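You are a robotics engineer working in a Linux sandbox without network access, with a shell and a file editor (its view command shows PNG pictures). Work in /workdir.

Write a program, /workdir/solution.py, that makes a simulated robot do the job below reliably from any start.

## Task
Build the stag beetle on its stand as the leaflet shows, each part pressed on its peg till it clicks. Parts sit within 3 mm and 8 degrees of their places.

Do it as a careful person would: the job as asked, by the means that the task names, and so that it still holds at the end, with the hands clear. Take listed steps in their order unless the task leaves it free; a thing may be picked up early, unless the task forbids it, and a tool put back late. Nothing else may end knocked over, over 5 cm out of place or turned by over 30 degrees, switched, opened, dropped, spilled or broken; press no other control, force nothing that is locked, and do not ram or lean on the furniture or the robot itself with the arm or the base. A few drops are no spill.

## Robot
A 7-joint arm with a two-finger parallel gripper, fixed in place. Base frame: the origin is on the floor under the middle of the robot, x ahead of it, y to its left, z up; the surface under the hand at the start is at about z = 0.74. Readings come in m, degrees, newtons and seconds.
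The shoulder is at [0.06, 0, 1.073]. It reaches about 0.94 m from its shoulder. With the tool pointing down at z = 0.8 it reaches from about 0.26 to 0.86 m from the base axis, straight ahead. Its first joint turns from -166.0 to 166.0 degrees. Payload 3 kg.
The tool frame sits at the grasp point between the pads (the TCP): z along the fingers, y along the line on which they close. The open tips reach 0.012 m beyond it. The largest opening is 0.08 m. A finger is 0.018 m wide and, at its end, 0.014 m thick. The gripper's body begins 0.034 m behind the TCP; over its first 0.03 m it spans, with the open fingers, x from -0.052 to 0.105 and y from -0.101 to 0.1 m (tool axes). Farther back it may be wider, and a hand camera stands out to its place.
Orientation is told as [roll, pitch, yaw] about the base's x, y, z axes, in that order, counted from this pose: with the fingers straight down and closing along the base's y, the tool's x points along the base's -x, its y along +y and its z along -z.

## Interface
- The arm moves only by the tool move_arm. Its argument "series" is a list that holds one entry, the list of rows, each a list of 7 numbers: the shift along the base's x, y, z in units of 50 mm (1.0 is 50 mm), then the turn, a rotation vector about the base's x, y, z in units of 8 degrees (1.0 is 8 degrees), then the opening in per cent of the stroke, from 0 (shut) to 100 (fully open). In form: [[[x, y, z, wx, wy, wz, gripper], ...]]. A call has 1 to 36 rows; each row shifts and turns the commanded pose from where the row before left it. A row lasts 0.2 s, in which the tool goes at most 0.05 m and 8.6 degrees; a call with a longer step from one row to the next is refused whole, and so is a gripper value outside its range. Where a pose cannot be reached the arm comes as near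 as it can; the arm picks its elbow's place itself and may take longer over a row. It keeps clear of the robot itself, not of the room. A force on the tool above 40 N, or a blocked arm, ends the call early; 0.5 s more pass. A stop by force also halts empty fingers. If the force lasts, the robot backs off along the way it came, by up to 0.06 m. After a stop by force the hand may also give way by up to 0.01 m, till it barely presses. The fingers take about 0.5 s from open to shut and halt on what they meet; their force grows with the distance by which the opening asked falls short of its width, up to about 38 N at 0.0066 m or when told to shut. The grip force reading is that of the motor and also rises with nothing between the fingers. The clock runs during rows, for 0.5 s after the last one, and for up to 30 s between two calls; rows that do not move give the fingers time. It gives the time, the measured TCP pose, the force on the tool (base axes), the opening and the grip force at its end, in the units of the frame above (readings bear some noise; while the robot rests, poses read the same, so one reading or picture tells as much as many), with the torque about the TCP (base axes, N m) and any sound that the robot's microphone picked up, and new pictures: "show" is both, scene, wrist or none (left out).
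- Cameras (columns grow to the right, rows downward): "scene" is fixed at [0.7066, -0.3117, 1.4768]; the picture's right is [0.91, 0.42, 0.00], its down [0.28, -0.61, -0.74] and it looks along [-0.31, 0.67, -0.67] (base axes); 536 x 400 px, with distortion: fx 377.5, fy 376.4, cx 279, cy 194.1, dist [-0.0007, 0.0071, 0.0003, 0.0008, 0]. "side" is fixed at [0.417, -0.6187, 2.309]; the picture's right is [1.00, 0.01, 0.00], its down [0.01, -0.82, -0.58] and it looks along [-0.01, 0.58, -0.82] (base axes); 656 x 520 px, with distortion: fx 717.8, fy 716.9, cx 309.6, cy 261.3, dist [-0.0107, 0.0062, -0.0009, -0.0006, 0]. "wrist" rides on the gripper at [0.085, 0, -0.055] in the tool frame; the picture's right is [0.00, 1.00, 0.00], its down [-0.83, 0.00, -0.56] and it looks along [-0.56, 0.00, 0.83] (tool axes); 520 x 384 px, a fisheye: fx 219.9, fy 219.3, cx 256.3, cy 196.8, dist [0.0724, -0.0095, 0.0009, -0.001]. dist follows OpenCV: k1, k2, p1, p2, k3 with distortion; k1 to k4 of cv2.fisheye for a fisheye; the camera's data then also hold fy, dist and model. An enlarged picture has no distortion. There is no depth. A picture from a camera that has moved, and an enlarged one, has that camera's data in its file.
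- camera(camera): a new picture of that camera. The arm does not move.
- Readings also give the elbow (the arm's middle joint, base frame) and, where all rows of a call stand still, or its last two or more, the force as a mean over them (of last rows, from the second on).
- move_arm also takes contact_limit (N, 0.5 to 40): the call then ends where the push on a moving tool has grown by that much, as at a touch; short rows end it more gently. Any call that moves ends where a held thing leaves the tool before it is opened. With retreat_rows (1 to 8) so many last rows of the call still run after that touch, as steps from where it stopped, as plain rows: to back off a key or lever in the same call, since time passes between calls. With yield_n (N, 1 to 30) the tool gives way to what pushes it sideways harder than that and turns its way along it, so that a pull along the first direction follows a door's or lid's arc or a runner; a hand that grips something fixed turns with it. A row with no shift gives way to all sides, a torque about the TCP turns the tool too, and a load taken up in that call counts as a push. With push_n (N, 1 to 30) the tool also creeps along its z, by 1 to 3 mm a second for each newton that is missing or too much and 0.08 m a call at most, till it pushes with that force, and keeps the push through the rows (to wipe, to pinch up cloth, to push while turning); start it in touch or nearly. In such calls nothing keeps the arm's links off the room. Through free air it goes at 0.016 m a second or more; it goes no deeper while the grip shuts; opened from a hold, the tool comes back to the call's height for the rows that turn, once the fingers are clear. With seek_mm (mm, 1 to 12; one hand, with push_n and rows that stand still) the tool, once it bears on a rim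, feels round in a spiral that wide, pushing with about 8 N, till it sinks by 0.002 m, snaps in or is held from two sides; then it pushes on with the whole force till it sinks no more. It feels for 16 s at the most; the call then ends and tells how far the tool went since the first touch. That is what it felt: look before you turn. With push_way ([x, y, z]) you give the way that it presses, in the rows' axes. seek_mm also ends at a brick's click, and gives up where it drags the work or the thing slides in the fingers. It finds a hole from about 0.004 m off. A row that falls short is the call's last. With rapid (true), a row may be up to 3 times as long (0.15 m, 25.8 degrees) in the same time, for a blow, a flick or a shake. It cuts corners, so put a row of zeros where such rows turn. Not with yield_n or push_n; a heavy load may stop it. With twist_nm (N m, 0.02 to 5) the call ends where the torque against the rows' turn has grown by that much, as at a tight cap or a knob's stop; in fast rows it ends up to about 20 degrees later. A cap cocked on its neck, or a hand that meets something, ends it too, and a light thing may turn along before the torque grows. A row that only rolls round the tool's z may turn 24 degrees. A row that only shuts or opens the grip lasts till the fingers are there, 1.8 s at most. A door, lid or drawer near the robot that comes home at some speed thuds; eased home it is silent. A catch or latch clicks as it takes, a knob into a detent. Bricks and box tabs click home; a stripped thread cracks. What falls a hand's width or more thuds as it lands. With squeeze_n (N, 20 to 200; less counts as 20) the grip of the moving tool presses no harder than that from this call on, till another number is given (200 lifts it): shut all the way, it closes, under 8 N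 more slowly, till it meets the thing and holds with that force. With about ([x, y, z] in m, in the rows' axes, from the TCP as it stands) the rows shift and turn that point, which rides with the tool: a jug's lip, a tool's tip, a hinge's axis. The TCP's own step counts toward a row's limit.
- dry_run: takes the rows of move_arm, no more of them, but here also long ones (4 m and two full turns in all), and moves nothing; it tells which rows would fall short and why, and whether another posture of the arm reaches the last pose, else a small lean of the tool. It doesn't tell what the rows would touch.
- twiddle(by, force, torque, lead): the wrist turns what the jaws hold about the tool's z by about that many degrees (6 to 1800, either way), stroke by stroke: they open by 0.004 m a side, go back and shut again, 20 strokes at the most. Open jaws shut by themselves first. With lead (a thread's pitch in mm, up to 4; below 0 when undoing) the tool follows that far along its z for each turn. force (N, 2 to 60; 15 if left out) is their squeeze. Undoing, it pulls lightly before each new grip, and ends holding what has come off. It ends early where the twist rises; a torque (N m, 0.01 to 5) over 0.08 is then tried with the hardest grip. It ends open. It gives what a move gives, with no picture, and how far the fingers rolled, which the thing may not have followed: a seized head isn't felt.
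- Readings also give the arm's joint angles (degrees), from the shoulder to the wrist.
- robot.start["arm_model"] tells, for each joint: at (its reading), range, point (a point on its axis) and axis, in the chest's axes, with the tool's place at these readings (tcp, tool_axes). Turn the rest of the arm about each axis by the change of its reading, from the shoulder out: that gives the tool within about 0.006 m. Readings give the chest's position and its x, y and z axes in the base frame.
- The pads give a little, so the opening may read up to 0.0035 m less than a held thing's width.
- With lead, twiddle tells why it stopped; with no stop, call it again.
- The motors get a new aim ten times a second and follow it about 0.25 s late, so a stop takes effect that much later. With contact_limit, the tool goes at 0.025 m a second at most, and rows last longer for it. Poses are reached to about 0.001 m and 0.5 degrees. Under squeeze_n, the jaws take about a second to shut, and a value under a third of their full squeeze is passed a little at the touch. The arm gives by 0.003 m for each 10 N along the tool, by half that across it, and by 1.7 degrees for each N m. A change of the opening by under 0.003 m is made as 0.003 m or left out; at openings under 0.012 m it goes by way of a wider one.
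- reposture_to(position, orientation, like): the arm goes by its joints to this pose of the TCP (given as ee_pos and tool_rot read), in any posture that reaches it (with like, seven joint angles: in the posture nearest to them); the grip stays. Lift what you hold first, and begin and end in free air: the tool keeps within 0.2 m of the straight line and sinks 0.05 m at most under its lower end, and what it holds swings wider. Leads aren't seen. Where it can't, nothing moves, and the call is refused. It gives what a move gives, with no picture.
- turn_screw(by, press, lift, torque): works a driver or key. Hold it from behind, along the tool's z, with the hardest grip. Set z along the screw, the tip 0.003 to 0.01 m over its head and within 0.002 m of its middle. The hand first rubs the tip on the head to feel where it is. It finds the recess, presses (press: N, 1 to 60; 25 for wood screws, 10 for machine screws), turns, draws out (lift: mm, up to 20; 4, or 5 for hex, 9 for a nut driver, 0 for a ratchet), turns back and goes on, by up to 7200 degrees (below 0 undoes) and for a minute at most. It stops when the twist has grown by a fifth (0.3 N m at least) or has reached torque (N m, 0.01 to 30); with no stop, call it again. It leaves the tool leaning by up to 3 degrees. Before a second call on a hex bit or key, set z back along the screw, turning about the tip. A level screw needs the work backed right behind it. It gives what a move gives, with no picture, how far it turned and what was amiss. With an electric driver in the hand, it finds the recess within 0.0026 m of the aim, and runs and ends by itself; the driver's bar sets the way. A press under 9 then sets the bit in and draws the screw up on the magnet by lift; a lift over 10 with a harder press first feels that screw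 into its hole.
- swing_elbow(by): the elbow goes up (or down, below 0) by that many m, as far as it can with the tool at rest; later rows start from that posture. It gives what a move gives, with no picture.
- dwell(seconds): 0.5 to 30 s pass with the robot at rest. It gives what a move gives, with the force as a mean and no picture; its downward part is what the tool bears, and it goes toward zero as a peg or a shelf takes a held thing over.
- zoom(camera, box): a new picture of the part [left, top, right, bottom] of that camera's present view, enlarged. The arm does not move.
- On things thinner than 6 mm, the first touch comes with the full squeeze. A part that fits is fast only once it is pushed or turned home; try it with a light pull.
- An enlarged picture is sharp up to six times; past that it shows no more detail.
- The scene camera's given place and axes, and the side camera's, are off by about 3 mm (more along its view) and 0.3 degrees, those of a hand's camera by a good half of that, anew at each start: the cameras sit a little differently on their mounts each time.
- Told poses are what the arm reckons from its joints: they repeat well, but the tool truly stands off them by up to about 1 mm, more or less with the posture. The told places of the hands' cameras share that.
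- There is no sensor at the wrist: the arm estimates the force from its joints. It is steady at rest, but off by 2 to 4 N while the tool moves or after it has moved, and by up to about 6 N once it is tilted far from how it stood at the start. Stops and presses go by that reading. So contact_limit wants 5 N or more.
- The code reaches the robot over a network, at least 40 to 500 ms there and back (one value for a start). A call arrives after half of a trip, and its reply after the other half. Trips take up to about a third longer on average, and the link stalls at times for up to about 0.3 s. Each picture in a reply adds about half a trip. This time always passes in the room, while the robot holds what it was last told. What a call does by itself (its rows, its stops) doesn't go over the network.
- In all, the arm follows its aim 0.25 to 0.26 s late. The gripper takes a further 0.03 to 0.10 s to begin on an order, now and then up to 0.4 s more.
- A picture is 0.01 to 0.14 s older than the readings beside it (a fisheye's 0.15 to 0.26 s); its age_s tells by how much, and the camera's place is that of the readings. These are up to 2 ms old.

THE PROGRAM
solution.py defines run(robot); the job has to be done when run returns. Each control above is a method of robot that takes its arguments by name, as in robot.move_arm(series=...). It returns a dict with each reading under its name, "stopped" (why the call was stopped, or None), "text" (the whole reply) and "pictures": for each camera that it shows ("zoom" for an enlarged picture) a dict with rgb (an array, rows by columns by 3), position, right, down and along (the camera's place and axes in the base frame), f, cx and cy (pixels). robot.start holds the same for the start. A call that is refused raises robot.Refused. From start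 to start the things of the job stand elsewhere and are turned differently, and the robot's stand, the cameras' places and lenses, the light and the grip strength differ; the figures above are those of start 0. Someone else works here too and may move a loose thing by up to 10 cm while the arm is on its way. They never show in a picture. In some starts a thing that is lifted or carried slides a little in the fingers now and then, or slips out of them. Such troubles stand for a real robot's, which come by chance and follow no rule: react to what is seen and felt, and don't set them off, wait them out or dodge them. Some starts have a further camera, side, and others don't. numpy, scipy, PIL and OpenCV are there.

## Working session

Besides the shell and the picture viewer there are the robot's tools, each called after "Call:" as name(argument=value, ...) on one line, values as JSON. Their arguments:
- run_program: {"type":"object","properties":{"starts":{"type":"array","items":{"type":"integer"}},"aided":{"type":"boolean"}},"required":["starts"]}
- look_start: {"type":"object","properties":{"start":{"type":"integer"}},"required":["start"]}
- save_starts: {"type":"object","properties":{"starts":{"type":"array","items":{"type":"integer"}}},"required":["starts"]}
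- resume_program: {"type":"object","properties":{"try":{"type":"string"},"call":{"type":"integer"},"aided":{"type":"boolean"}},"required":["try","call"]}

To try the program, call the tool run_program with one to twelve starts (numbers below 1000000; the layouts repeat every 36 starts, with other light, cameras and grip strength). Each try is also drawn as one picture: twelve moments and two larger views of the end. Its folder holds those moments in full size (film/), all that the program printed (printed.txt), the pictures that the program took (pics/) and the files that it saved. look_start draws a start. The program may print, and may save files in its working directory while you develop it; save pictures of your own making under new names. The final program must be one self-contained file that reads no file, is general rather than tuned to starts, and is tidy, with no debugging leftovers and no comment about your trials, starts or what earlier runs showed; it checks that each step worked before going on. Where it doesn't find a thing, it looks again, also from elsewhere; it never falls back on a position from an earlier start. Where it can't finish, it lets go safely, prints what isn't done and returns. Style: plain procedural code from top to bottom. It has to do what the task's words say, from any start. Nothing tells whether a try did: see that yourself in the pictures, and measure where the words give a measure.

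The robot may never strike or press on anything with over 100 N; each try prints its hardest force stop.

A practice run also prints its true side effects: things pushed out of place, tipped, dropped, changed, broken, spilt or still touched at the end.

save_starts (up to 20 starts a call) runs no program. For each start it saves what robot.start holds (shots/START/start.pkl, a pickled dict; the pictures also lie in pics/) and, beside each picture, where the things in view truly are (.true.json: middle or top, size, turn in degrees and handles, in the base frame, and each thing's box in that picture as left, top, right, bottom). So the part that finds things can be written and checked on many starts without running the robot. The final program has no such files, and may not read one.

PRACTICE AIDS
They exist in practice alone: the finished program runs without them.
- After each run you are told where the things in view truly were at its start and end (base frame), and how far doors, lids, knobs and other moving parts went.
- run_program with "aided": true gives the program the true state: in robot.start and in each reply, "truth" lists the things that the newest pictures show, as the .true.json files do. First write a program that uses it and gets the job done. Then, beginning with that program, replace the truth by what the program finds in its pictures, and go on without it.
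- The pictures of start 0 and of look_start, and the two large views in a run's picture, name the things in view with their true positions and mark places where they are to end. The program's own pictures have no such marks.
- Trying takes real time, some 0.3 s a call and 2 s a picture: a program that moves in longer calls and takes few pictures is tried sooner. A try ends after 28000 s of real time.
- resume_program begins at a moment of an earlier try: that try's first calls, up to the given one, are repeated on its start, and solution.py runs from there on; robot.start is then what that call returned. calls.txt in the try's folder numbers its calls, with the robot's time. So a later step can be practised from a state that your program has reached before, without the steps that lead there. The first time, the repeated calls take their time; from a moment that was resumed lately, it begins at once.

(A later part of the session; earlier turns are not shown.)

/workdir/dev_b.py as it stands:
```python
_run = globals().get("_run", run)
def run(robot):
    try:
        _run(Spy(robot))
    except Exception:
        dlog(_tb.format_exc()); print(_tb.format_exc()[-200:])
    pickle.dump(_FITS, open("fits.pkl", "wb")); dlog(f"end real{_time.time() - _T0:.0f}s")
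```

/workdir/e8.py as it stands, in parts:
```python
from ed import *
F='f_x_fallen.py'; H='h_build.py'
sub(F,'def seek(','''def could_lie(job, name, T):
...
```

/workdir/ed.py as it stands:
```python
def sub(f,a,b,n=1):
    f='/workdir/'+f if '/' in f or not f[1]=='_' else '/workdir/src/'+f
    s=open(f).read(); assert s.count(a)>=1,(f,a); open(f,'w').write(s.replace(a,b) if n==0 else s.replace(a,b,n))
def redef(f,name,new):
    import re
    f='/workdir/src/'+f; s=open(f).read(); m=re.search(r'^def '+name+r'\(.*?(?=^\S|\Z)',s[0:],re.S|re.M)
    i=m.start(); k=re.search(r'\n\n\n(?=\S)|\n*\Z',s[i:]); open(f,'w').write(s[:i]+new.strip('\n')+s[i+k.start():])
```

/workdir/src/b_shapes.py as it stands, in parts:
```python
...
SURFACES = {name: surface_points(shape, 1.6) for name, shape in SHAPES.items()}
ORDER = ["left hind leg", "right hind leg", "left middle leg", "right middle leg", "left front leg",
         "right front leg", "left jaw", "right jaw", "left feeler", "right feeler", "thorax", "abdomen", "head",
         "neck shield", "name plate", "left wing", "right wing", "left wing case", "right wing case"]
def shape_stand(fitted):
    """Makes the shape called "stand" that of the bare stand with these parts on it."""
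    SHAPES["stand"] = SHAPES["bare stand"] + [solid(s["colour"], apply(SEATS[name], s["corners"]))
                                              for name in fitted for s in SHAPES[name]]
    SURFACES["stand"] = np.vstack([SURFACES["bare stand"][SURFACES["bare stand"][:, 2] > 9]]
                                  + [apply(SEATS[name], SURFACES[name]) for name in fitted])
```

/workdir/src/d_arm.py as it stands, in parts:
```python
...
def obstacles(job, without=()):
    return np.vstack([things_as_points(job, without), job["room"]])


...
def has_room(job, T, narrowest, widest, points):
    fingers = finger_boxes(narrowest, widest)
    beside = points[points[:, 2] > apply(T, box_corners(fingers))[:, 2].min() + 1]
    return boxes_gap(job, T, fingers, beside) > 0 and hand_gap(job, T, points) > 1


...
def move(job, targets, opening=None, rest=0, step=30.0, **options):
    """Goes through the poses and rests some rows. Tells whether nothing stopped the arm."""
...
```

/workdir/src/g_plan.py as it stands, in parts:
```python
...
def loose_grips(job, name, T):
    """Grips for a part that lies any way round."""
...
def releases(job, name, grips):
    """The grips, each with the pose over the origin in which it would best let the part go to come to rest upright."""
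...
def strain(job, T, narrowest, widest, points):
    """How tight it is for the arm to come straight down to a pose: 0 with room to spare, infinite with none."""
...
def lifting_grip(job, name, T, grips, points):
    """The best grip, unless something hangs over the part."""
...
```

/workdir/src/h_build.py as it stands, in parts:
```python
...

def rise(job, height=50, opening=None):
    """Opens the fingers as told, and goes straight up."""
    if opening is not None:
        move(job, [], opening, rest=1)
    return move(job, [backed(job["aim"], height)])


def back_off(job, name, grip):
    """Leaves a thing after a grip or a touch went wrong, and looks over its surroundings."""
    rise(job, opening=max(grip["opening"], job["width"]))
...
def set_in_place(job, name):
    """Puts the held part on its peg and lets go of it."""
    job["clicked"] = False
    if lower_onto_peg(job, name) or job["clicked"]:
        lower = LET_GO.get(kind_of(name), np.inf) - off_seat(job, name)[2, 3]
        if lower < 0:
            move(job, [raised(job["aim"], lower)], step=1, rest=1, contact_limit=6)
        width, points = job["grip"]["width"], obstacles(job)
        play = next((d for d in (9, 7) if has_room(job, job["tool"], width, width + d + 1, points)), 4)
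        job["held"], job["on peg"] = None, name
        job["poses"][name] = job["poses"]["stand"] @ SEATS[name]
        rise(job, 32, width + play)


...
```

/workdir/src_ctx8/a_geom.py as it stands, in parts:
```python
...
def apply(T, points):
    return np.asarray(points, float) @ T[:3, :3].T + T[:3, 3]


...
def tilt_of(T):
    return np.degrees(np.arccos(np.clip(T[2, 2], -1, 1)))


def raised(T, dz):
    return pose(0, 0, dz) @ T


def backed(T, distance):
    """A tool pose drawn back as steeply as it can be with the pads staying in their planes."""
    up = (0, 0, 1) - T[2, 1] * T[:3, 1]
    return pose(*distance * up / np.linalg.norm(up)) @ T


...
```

View /workdir/v/a.png

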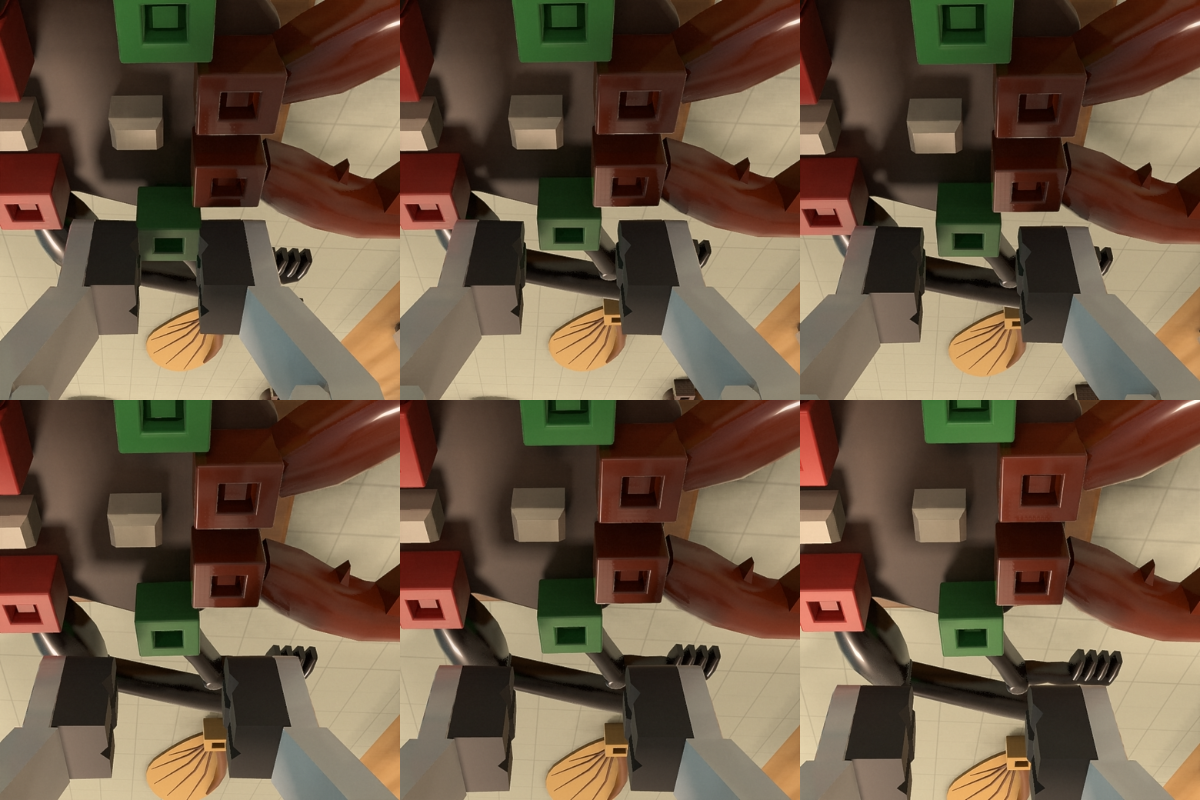

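```bash
cd /workdir && python3 - <<'EOF'
from ed import *
redef('h_build.py','rise','''
def rise(job, height=50, opening=None):
    """Opens the fingers as told, or less if their backs meet something, and goes straight up, slowly at first."""
    if opening is not None:
        move(job, [], opening, rest=1)
        if job["width"] < job["opening"] - 1:
            move(job, [], min(job["width"] - 2, job["opening"] - 3), rest=1)
    return move(job, [backed(job["aim"], distance) for distance in (3, 7, 13, height)])
''')
sub('h_build.py','''play = next((d for d in (9, 7) if has_room(job, job["tool"], width, width + d + 1, points)), 4)''','''play = next((d for d in (9, 7, 5.5) if has_room(job, raised(job["tool"], -2), width, width + d + 2, points)), 4)''')
EOF
python3 tr.py runs/042_start84 | grep "^right feeler" | cut -c880-1700; cat > t43.py <<'EOF'
exec(open('dv.py').read())
ims=[]
for n in sys.argv[2:]:
    job=pickle.load(open(f'{sys.argv[1]}/job{n}.pkl','rb')); shape_stand(job['fitted']); name=[p for p in ORDER if p not in job['fitted']][0]; T=job['poses'][name]; P=obstacles(job,[name])
    G=releases(job,name,loose_grips(job,name,T)); S=[strain(job,T@g['pose'],g['width'],g['opening'],P) for g in G]
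    print(n,job['lost'],round(tilt_of(T)),(apply(T,SURFACES[name])[:,2].min()-740).round(),len(G),[(g['key'][1:],round(g['width']),round(g['cost']),round(s)) for g,s in zip(G,S) if np.isfinite(s)][:8],lifting_grip(job,name,T,G,P) is not None)
EOF
ls runs/042_start84/job*.pkl | tail -30 | tr '\n' ' ' | sed 's/runs.042_start84.//g'; python3 t43.py runs/042_start84 366 382 432
```

```text
.0,-3.0,757.0] tilt89
job302.pkl job311.pkl job329.pkl job340.pkl job342.pkl job366.pkl job382.pkl job400.pkl job416.pkl job432.pkl job449.pkl job465.pkl job47.pkl job481.pkl job488.pkl job495.pkl job502.pkl job514.pkl job521.pkl job528.pkl job544.pkl job55.pkl job560.pkl job567.pkl job574.pkl job596.pkl job610.pkl job73.pkl job81.pkl job98.pkl 366 set() 91 18.0 28 [] False
382 set() 87 18.0 28 [] False
432 set() 93 18.0 28 [] False
```

```bash
cd /workdir && wc -l src/*_*.py && cat build.sh && awk 'length>120' src/*_*.py && ls runs | tail -8
```

```text
    70 src/a_geom.py
   186 src/b_shapes.py
   227 src/c_see.py
   297 src/d_arm.py
   198 src/e_find.py
   181 src/f_survey.py
   157 src/f_x_fallen.py
   300 src/g_plan.py
   570 src/h_build.py
  2186 total
#!/bin/bash
# build.sh final | dev [resume.pkl [extra.py]]
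cd /workdir
if [ "$1" = final ]; then cat src/[a-z]*_*.py > solution.py; else cat src/[a-z]*_*.py dev_a.py $3 dev_b.py > solution.py; fi
if [ -n "$2" ]; then sed -i "s|^RESUME = None|RESUME = '/workdir/$2'|" solution.py; fi
python3 -m py_compile solution.py
if [ -n "$LIMIT" ]; then sed -i "s|^LIMIT = 99|LIMIT = $LIMIT|" solution.py; fi
041_start80
042_start80
042_start81
042_start82
042_start83
042_start84
042_start86
043_start84
```

```bash
cd /workdir && cat src/h_build.py
```

```text
# ---------------------------------------------------------------- looking closely

def around(job, name, T):
    """The other things near enough to hide a thing or to show behind it."""
    middle = apply(T, middle_of(name))
    return [(other, U) for other, U in job["poses"].items() if other != name and other not in job["lost"]
            and np.linalg.norm(apply(U, middle_of(other)) - middle) < radius_of(name) + radius_of(other) + 30]


def refit(views, name, T, others, pivot, spread, search=None, coarse=1):
    """Fits a pose by shifts along and turns about the pivot's axes, each about its spread."""
    scale = views[-1]["f"] / np.linalg.norm((pivot - views[-1]["pose"])[:3, 3])

    def moved(x):
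        return pivot @ twist(x[:3], x[3:]) @ inverse(pivot) @ T

    return moved(align(lambda x: [(v, name, moved(x), [*others, *v["fingers"]]) for v in views], spread,
                       [max(2, round(coarse * mm * scale)) for mm in (1.4, 1.0, 0.7, 0.5, 0.5)], search))


def shows(view, name, T, others):
    """Whether a close picture shows the thing at this pose. Gloss may hide its colours."""
    scene = [*others, *view["fingers"]]
    return edge_share(view, name, T, scene)[0] > 0.52 or agreement(view, name, T, scene) > 0.38


def look_over(job, point, sought=None):
    """Brings the poses of the things around a point up to date, and looks there for those that are missing."""
    point = np.r_[point[:2], job["mat"][2, 3] + 10]
    view = look_at(job, point, 150, 275)
    if not view:
        return
    for name, T in list(job["poses"].items()):
        if name not in job["lost"] and in_picture(view, project(view, apply(T, SURFACES[name][::20]))).mean() > 0.9:
            others = around(job, name, T)
            scene, T = others + view["fingers"], settle([view], name, T, others, 5)
            if agreement(view, name, T, scene) > 0.45:
                job["poses"][name] = T
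            elif edge_share(view, name, T, scene)[1] > 0.6 * edge_share(view, name, T)[1]:
                job["lost"].add(name)
    known = {name: T for name, T in job["poses"].items() if name not in job["lost"]}
    unseen = [name for name in ORDER if name not in [*job["poses"], *job["fitted"], job["held"]]]
    job["poses"].update(recognise([view], job["mat"], unseen, known))
    if "stand" in job["lost"]:
        for T in recognise([view], job["mat"], ["stand"], known).values():
            job["poses"]["stand"] = T
            job["lost"].discard("stand")
    missing = [name for name in ORDER if name in job["lost"] and name != sought
               and np.linalg.norm(apply(job["poses"][name], middle_of(name)) - point) < 150]
    if sought in ORDER and not is_known(job, sought):
        missing.insert(0, sought)
    views, above = [view], job["aim"]
    for shift in ((0, 120, 0), (75, 0, 0), (0, -120, 0), (-60, 0, 0)) if missing else ():
        if len(views) < 4 and travel(job, pose(*pose(yaw=yaw_of(above @ DOWN))[:3, :3] @ shift) @ above):
            views.append(photograph(job, disc(point, 140)))
    for name in missing:
        job["guesses"].setdefault(name, []).append(seek(job, name, views, point))
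        accept_guess(job, name, 0.42)


def is_known(job, name):
    return name in job["poses"] and name not in job["lost"]


def accept_guess(job, name, least):
    """Takes the best of the guesses at a missing part's pose for true, if its score is high enough."""
    score, T = max(job["guesses"].get(name, [(0, None)]), key=lambda guess: guess[0])
    if score > least:
        job["poses"][name] = T
        job["lost"].discard(name)
        del job["guesses"][name]


def find(job, name):
    """Makes sure that the thing's pose is known, searching from where it was last seen outwards."""
    last = apply(job["poses"][name], middle_of(name)) if name in job["poses"] else job["tool"][:3, 3]
    places = apply(job["mat"], [*product(range(-425, 426, 170), (-80, 80), [0]),
                                *product((-470, -300, 300, 470), [190], [0])])
    places = [last] * (name in job["poses"]) + sorted(places, key=lambda p: np.linalg.norm(p - last))
    for k, point in enumerate(places):
        if is_known(job, name):
            break
        look_over(job, point, name)
        accept_guess(job, name, 0.42 if k < 2 else 0.34 if k < len(places) - 1 else 0.27)
    return is_known(job, name)


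def lies_flat(job, name):
    return tilt_of(job["poses"][name]) < 1 and abs(job["poses"][name][2, 3] - job["mat"][2, 3]) < 4


# ---------------------------------------------------------------- handling things on the table

def close_in(job, name, grip):
    """Comes down to just above a grip or a touch, and measures the thing's pose on the way."""
    straighten_arm(job)
    views, points = [], obstacles(job, [name])
    for height, search in ((55, (7, 7, 0, 0, 0, 7)), (16, None)):
        T = job["poses"][name]
        target = T @ grip["pose"]
        if not (move(job, [backed(target, height)], rest=2, contact_limit=8) if views
                else travel(job, backed(target, height), grip["opening"], rest=4)):
            return False
        views.append(photograph(job, near(apply(T, SURFACES[name]), target[:3, 3], 70)))
        others, middle = around(job, name, T), pose(*apply(T, middle_of(name)))
        if lies_flat(job, name):
            level = job["mat"][2, 3]
            if not search:
                job["levels"].append(refit(views, name, T, others, middle, (3, 3, 1, 0.02, 0.02, 3))[2, 3])
                job["mat"][2, 3] = np.median(job["levels"] + [level])
                level = job["mat"][2, 3] + np.clip(0.6 * (job["levels"][-1] - job["mat"][2, 3]), -0.5, 0.5)
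            T = pose(*T[:2, 3], level, yaw_of(T))
            T = refit(views[-1:], name, T, others, middle, (3, 3, 0.01, 0.01, 0.01, 3), search)
        else:
            T = refit(views, name, T, others, middle, (2, 2, 0.4, 1, 1, 2), search and (4, 4, 0, 0, 0, 4))
        if not shows(views[-1], name, T, others):
            job["lost"].add(name)
            job["refuted"].append((name, job["poses"][name]))
            return False
        job["poses"][name] = readable(views, name, T)
        if job["poses"][name] is not T or not has_room(job, T @ grip["pose"], grip["width"], grip["opening"], points):
            return False
    return True


def rise(job, height=50, opening=None):
    """Opens the fingers as told, or less if their backs meet something, and goes straight up, slowly at first."""
    if opening is not None:
        move(job, [], opening, rest=1)
        if job["width"] < job["opening"] - 1:
            move(job, [], min(job["width"] - 2, job["opening"] - 3), rest=1)
    return move(job, [backed(job["aim"], distance) for distance in (3, 7, 13, height)])


def back_off(job, name, grip):
    """Leaves a thing after a grip or a touch went wrong, and looks over its surroundings."""
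    rise(job, opening=max(grip["opening"], job["width"]))
    if name not in job["lost"]:
        job["failed"].append(grip["key"])
    look_over(job, apply(job["poses"][name], middle_of(name)))


def width_fits(job, grip):
    return abs(job["width"] + 1 - grip["width"]) < 2.5 + 0.12 * grip["width"]


def take_hold(job, name, grip):
    """Shuts the fingers on a thing. Tells whether they hold it."""
    if close_in(job, name, grip):
        target = job["poses"][name] @ grip["pose"]
        aim = led(job, target)
        move(job, [backed(aim, 13), aim], step=4, rest=1, contact_limit=8)
        if job["tool"][2, 3] - target[2, 3] < 2.2:
            move(job, [], 0, rest=1)
            if width_fits(job, grip):
                return True
    back_off(job, name, grip)
    return False


def still_held(job):
    """Tells whether the fingers still hold the part; if not, notes that it has to be sought a little way back."""
    if job["held"] and job["width"] < 1.5:
        T = job["tool"] @ job["in hand"]
        back = (job["source"] - T)[:2, 3]
        place = T[:2, 3] + back * min(50 / (np.linalg.norm(back) + 1), 1)
        job["poses"][job["held"]] = pose(*place, job["mat"][2, 3], yaw_of(T))
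        job["lost"].add(job["held"])
        job["held"] = None
    return job["held"] is not None


def pick_up(job, name, grip):
    if not take_hold(job, name, grip):
        return False
    job["held"], job["grip"], job["source"] = name, grip, job["poses"].pop(name)
    job["in hand"] = inverse(job["tool"]) @ job["source"]
    move(job, [raised(job["aim"], 12)], step=6)
    return still_held(job)


def lay_down(job, spot):
    """Lets the held part go just over the mat at this pose."""
    name, grip = job["held"], job["grip"]
    target = spot @ grip["pose"]
    lowest = apply(target @ job["in hand"], SURFACES[name])[:, 2].min() - job["mat"][2, 3]
    if travel(job, raised(target, 18 - min(lowest, 0))):
        if move(job, [raised(target, 6)], contact_limit=6):
            move(job, [led(job, raised(target, 0.5))], step=2, rest=1, contact_limit=6)
        if still_held(job):
            job["poses"][name], job["held"] = raised(spot, -lowest * (tilt_of(spot) > 1)), None
            if not (lies_flat(job, name) and width_fits(job, grip)) or tilt_of(job["in hand"] @ grip["pose"]) > 12:
                job["lost"].add(name)
            rise(job, opening=grip["opening"])
            if tilt_of(target @ DOWN) > 52:
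                travel(job, fingers_down(job["aim"]), 80)
    still_held(job)


def drag(job, name, touch, shifts):
    """Draws a part along the mat under the shut fingertips."""
    if close_in(job, name, touch):
        target = job["poses"][name] @ touch["pose"]
        aim = led(job, target)
        move(job, [raised(aim, 13), raised(aim, 1)], step=4, contact_limit=8)
        if job["tool"][2, 3] - target[2, 3] < 4:
            move(job, [raised(aim, -2.5)], step=1, rest=1)
            move(job, [pose(*shift) @ job["aim"] for shift in shifts], step=5, rest=2, contact_limit=18)
            job["poses"][name] = pose(*(job["tool"] - target)[:2, 3]) @ job["poses"][name]
            if not lies_flat(job, name):
                job["lost"].add(name)
                job["failed"].append(touch["key"])
            rise(job)
            return
    back_off(job, name, touch)


def relocate(job, name, next_grips):
    """Takes a part to, or towards, where one of the next grips will work. Tells whether there was a way to try."""
    T, points = job["poses"][name], obstacles(job, [name])
    later = np.vstack([points, beetle_points(job, name)])
    grip = lifting_grip(job, name, T, all_grips(name), points)
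    flat = kind_of(name) in ("wing", "wing case")
    plan = free_drag(job, name, T, next_grips, later, 400 if flat else 100) if flat or not grip else None
    spot = free_spot(job, name, T, grip, next_grips, later) if grip and not plan else None
    if spot is not None:
        if pick_up(job, name, grip):
            lay_down(job, spot)
        return True
    plan = plan or free_drag(job, name, T, *((next_grips, later) if grip else (all_grips(name), points)))
    if plan:
        drag(job, name, *plan)
    return bool(plan)


def set_upright(job, name):
    """Takes up a part that has fallen awry, turns it and lets it go over free mat; or drags it to where it can.

    Tells whether there was a way to try.
    """
    T, points = job["poses"][name], obstacles(job, [name])
    grips = releases(job, name, loose_grips(job, name, T))
    easy = [g for g in grips if g["cost"] < min(g["cost"] for g in grips) + 25]
    for choice in (easy, grips):
        for _ in range(5):
            grip = lifting_grip(job, name, T, choice, points)
            if not grip:
                break
            hand, wide = T @ grip["pose"] @ DOWN, {**grip, "opening": letting_go(grip)}
            release = pose(*hand[:2, 3], job["mat"][2, 3], yaw_of(hand)) @ grip["release"]
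            spot = free_spot(job, name, release, wide, [wide], points)
            if spot is not None:
                if pick_up(job, name, grip):
                    job["grip"] = wide
                    job["failed"].append(grip["key"])
                    lay_down(job, spot)
                return True
            choice = [g for g in choice if g is not grip]
        plan = free_drag(job, name, T, choice, points)
        if plan:
            drag(job, name, *plan)
            return True
    return False


def slide_stand(job, distance):
    """Pulls the stand away from the wall by the name plate's peg, or pushes it back, if the way is free."""
    stand, points = job["poses"]["stand"], obstacles(job, ["stand"])
    path = [pose(*-d * job["mat"][:3, 1]) @ stand for d in np.linspace(0, distance, 7)[1:]]
    tree = KDTree(near(points, stand[:3, 3], 300))
    body = np.vstack([SURFACES["stand"], SURFACES["bare stand"]])[::3]
    if any(tree.query(apply(T, body), distance_upper_bound=4)[0].min() < 4 for T in path):
        return
    grip = best_grip(job, "stand", stand, grips_of("stand", STAND_GRIPS), points, path[1::2])
    if grip and take_hold(job, "stand", grip):
        before = job["tool"]
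        move(job, [path[-1] @ inverse(stand) @ job["aim"]], step=4, rest=2, contact_limit=18)
        job["poses"]["stand"] = pose(*(job["tool"] - before)[:2, 3]) @ job["poses"]["stand"]
        job["pulled"] += (before - job["tool"])[:3, 3] @ job["mat"][:3, 1]
        rise(job, opening=grip["opening"])


def make_room(job):
    """Keeps the stand far enough from the leaflet for the hand, and in the end within 40 mm of where it was."""
    waiting = [name for name in ORDER[4:10] + ["head"] if name not in job["fitted"]]
    if not waiting and job["pulled"] > 42 and "name plate" not in job["fitted"]:
        slide_stand(job, 36 - job["pulled"])
    for distance in range(0, 71 - int(job["pulled"]), 10):
        stand = pose(*-distance * job["mat"][:3, 1]) @ job["poses"]["stand"]
        if all(any(g["cost"] < (20 if distance else 26) for g in placing_grips(job, name, stand, job["room"]))
               for name in waiting):
            if distance:
                slide_stand(job, distance)
            break


def clear_way(job, name):
    """Moves one of the parts that this part would shut in from its place. Tells whether it tried to."""
    stand = job["poses"]["stand"]
    placed = apply(stand @ SEATS[name], SURFACES[name])
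    tree, reach = KDTree(placed[:, :2]), ORDER.index(name) + 1
    for other in [part for part in ORDER[reach:] if part in job["poses"] and part not in job["lost"]]:
        T = job["poses"][other]
        if tree.query(apply(T, SURFACES[other][::10])[:, :2])[0].min() < 110:
            later = np.vstack([obstacles(job, [name, other] + ORDER[reach:ORDER.index(other)]), placed])
            if not lifting_grip(job, other, T, all_grips(other), later):
                if relocate(job, other, placing_grips(job, other, stand, job["room"]) or all_grips(other)):
                    return True
    return False


# ---------------------------------------------------------------- fitting parts

# Where to feel for a peg after each miss, ahead of and beside the place that the pictures give.
FEELING = [(0, 0), (0, 0), (1.5, 0), (-1.5, 0), (0, 0), (0, 1.5), (0, -1.5)]


def measure_hold(job, name, view, swing):
    """Fits the held part's pose, which may have slid or turned between the pads. Tells how well it fits."""
    held, pads = job["tool"] @ job["in hand"], job["tool"] @ pose(z=6)
    behind = [("stand", job["poses"]["stand"])]

    def fitted(x, z, pitch, spread, search=None):
        start = pads @ twist((x, 0, z), (0, pitch, 0)) @ inverse(pads) @ held
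        T = refit([view], name, start, behind, pads, spread, search)
        slide = inverse(pads) @ T @ inverse(held) @ pads
        doubt = 0.04 * max(slide[2, 3], -2 * slide[2, 3]) + 0.008 * abs(rotation_of(slide)[1])
        return edge_share(view, name, T, behind + view["fingers"])[0] - (0.04 + doubt) * (spread[0] > 1), T

    fits = [fitted(0, 0, 0, (1, 1, 0.02, 0.1, 0.1 + swing / 3, 2), (2, 1.5, 0, 0, swing, 2))]
    if fits[0][0] < 0.8:
        fits += [fitted(x, z, pitch, (4, 1, z + 0.02, 1, 10, 2))
                 for x, z, pitch in product((-4, 0, 4), (0, 3), (-8, 0, 8))]
        fits += [fitted(0, 0, 0, (4, 1, z + 0.02, 1, 10, 2), (7, 1, 2 * z, 0, 20, 2)) for z in (0, 3)]
    share, held = max(fits, key=lambda fit: fit[0])
    job["in hand"] = inverse(job["tool"]) @ held
    view["fingers"].append((name, held))
    return share


def sight(job, name, radius, swing=0.0):
    """A picture from which it is measured how the part lies in the hand and where the stand is, or None."""
    stand, held = job["poses"]["stand"], job["tool"] @ job["in hand"]
    seat = stand @ SEATS[name]
    view = photograph(job, np.vstack([disc(apply(held, (0, 0, 8)), radius), disc(seat[:3, 3], radius)]))
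    share = measure_hold(job, name, view, swing)
    stand = refit([view], "stand", stand, [], seat, (2, 2, 0.01, 0.01, 0.01, 1),
                  np.multiply((6, 6, 0, 0, 0, 3), 1 if radius > 50 else 0.3).tolist())
    if edge_share(view, "stand", stand, view["fingers"])[0] < 0.35:
        job["lost"].add("stand")
        return None
    job["poses"]["stand"] = pose(*stand[:2, 3], job["poses"]["stand"][2, 3], yaw_of(stand))
    return view if share > 0.35 and width_fits(job, job["grip"]) else None


def level_stand(job, name, views):
    """Measures the stand's height from two pictures, and goes by the middle one of all such measurements."""
    stand = job["poses"]["stand"]
    seat = stand @ SEATS[name]
    job["stand levels"].append(refit(views, "stand", stand, [], seat, (2, 2, 1, 0.01, 0.01, 1))[2, 3])
    stand = pose(*stand[:2, 3], np.median(job["stand levels"]), yaw_of(stand))
    job["poses"]["stand"] = refit(views, "stand", stand, [], seat, (2, 2, 0.01, 0.01, 0.01, 1))


def off_seat(job, name):
    """The held part's pose as seen from its seat."""
    return inverse(job["poses"]["stand"] @ SEATS[name]) @ job["tool"] @ job["in hand"]


def seated_tool(job, name):
    return job["poses"]["stand"] @ SEATS[name] @ inverse(job["in hand"])


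def wiggle_down(job, target, clear, top):
    """Lines the part up at a clear height and goes down in small circles, so that the peg's top finds the hole."""
    for height in (clear + 1, clear, clear - 0.3):
        move(job, [led(job, raised(target, height))], step=2, rest=2, contact_limit=6)
        if height == clear and np.hypot(*(job["tool"] - target)[:2, 3]) < 0.5:
            break
    aim = led(job, target)
    circles = [pose(1.1 * np.cos(1.25 * k), 1.1 * np.sin(1.25 * k), z) @ aim
               for k, z in enumerate(np.linspace(clear - 1, top - 4, 24 if clear < top + 2 else 31))]
    move(job, [*circles, raised(aim, top - 5.5)], step=1.8, rest=3, contact_limit=12)


def press(job, seated):
    """Pushes straight down beyond a tool pose, harder each time and giving way sideways, till there is a click."""
    unloaded, aim = job["force"] * (1, 1, 0), led(job, seated)
    for depth in np.arange(2, 22, 2.5):
        if not move(job, [raised(aim, -depth)], step=1.5, rest=3, contact_limit=30):
            break
        push = job["force"] - unloaded
        if job["clicked"] or push[2] > 31:
            break
        aim = pose(*0.15 * push[:2]) @ aim
    move(job, [raised(job["tool"], -0.5)], rest=1)


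def lower_onto_peg(job, name):
    """Carries the held part to its peg and lowers it, pressing if the grip allows. Tells whether it's on the peg."""
    top = 6.5 if name == "name plate" else 8 if name in MIDDLE_PARTS else 9
    clear, swing = 12.7 if name in BODY_PEGS else top + 1.5, 12 if kind_of(name) == "wing" else 0
    for attempt in range(4):
        target = seated_tool(job, name)
        if not (move(job, [raised(job["aim"], 14), raised(target, 45)], rest=4) if attempt
                else travel(job, raised(target, 45), rest=4)):
            return False
        above = sight(job, name, 55, swing if attempt else 0)
        target = seated_tool(job, name)
        if (not above or tilt_of(job["in hand"] @ job["grip"]["pose"]) > 9 + swing / 2
                or not has_room(job, raised(target, 6), job["width"], job["width"], obstacles(job))
                or not move(job, [raised(target, clear + 2.5)], rest=2, contact_limit=8)):
            return False
        close = sight(job, name, 36)
        if not close:
            return False
        level_stand(job, name, [above, close])
        aside = pose(yaw=yaw_of(target @ DOWN))[:3, :2] @ FEELING[job["misses"] % len(FEELING)]
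        wiggle_down(job, pose(*aside) @ seated_tool(job, name), clear, top)
        if not still_held(job):
            return False
        seen = sight(job, name, 45, swing)
        off = off_seat(job, name)
        if seen and np.hypot(*off[:2, 3]) < 3 and off[2, 3] < top + 0.5 and tilt_of(off) < 6:
            if kind_of(name) not in LET_GO:
                press(job, raised(job["tool"], -off[2, 3]))
            if job["clicked"] or off_seat(job, name)[2, 3] < top - 3.2:
                return True
        job["misses"] += 1
    return False


def set_in_place(job, name):
    """Puts the held part on its peg and lets go of it."""
    job["clicked"] = False
    if lower_onto_peg(job, name) or job["clicked"]:
        lower = LET_GO.get(kind_of(name), np.inf) - off_seat(job, name)[2, 3]
        if lower < 0:
            move(job, [raised(job["aim"], lower)], step=1, rest=1, contact_limit=6)
        width, points = job["grip"]["width"], obstacles(job)
        play = next((d for d in (9, 7, 5.5) if has_room(job, raised(job["tool"], -2), width, width + d + 2, points)), 4)
        job["held"], job["on peg"] = None, name
        job["poses"][name] = job["poses"]["stand"] @ SEATS[name]
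        rise(job, 32, width + play)


def seen_on_peg(job, name):
    """Tells whether a picture from where the hand is shows the part on its peg."""
    stand = job["poses"]["stand"]
    seat = stand @ SEATS[name]
    view = photograph(job, disc(apply(seat, (0, 0, 8)), 50))
    stand = refit([view], "stand", stand, [(name, seat)], seat, (2, 2, 0.01, 0.01, 0.01, 1), (4, 4, 0, 0, 0, 2))
    if edge_share(view, "stand", stand, [(name, seat), *view["fingers"]])[0] > 0.4:
        job["poses"]["stand"] = pose(*stand[:2, 3], job["poses"]["stand"][2, 3], yaw_of(stand))
    seat, tilt = job["poses"]["stand"] @ SEATS[name], 0.1 if job["clicked"] else 5
    scene = [("stand", job["poses"]["stand"])]
    T = refit([view], name, seat, scene, seat, (1, 1, 0.2 * tilt, tilt, tilt, 1), (1, 1, 0.3 * tilt, tilt, tilt, 1))
    job["poses"][name] = seat
    return shows(view, name, T, scene)


def press_with_fingertips(job, name):
    """Presses a part that sits loosely on its peg home."""
    seat, yaw = job["poses"][name], yaw_of(job["aim"] @ DOWN)
    touches = [{**t, "cost": t["cost"] + abs(wrap(yaw_of(seat @ t["pose"] @ DOWN) - yaw)) / 15}
               for t in touches_of(name, seat, top_spots(name, seat)[:1], yaw_of(seat))]
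    touch = best_grip(job, name, seat, touches, obstacles(job, [name]))
    if touch:
        target = seat @ touch["pose"]
        job["failed"].append(touch["key"])
        if travel(job, raised(target, 24), 0, rest=1):
            move(job, [raised(target, 9)], rest=2, contact_limit=8)
            press(job, target)
            rise(job, 32)


def fasten(job, name):
    """Counts the part on its peg as fitted if it has clicked, and else presses it or finds that it isn't there."""
    there = seen_on_peg(job, name)
    if not there:
        move(job, [], 0, rest=1)
    if not there and job["width"] > 1.5:
        job["held"], job["on peg"] = name, None
        del job["poses"][name]
    elif not job["clicked"] and (there or job["misses"] % 2 == 0):
        press_with_fingertips(job, name)
        job["misses"] += not job["clicked"]
    elif not job["clicked"]:
        job["on peg"] = None
        job["lost"].add(name)
    if job["clicked"] and job["on peg"]:
        job["on peg"] = None
        del job["poses"][name]
        job["fitted"].append(name)
        shape_stand(job["fitted"])


def put_back(job):
    """Empties the hand: where the part came from, else on free mat, else on whatever is below."""
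    if still_held(job):
        rise(job, 25)
        lay_down(job, job["source"])
    if still_held(job):
        spot = free_spot(job, job["held"], job["source"], job["grip"], [job["grip"]], obstacles(job))
        if spot is not None:
            lay_down(job, spot)
    if still_held(job):
        name, T = job["held"], job["tool"] @ job["in hand"]
        height = apply(T, SURFACES[name])[:, 2].min() - job["mat"][2, 3]
        move(job, [raised(job["aim"], 1 - height)], step=5, contact_limit=6)
        job["poses"][name], job["held"] = raised(T, -height), None
        job["lost"].add(name)
        rise(job, opening=letting_go(job["grip"]))


def work_on(job, name):
    """Takes the next step towards fitting a part. Tells whether there was one."""
    if job["on peg"]:
        fasten(job, name)
        return True
    if not (find(job, "stand") and find(job, name)):
        return False
    for part in [part for part in ORDER if is_known(job, part) and not lies_flat(job, part)]:
        if set_upright(job, part):
            put_back(job)
            return find(job, part) or part != name
    if not lies_flat(job, name):
        job["lost"].add(name)
        job["failed"].append(name)
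        return True
    make_room(job)
    if job["lost"] & {"stand", name} or clear_way(job, name):
        return True
    points = obstacles(job, [name])
    grips = placing_grips(job, name, job["poses"]["stand"], points)
    grip = lifting_grip(job, name, job["poses"][name], grips, points)
    if not grip:
        return bool(grips) and relocate(job, name, grips)
    if pick_up(job, name, grip):
        set_in_place(job, name)
    return True


def withdraw(job):
    """Takes the open hand up and away from the beetle."""
    rise(job, 40)
    travel(job, home_pose(job), 80)


def run(robot):
    job = begin(robot)
    try:
        if survey(job) or survey(job):
            for name in ORDER:
                find(job, name)
            for name in ORDER:
                job["misses"] = 0
                for _ in range(24):
                    if name in job["fitted"] or not work_on(job, name):
                        break
                    put_back(job)
                if name not in job["fitted"]:
                    break
        withdraw(job)
    except robot.Refused as refusal:
        print("The robot refused a call:", refusal)
    left = [name for name in ORDER if name not in job["fitted"]]
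    print("Not fitted: " + ", ".join(left) if left else "The beetle is built.")
```

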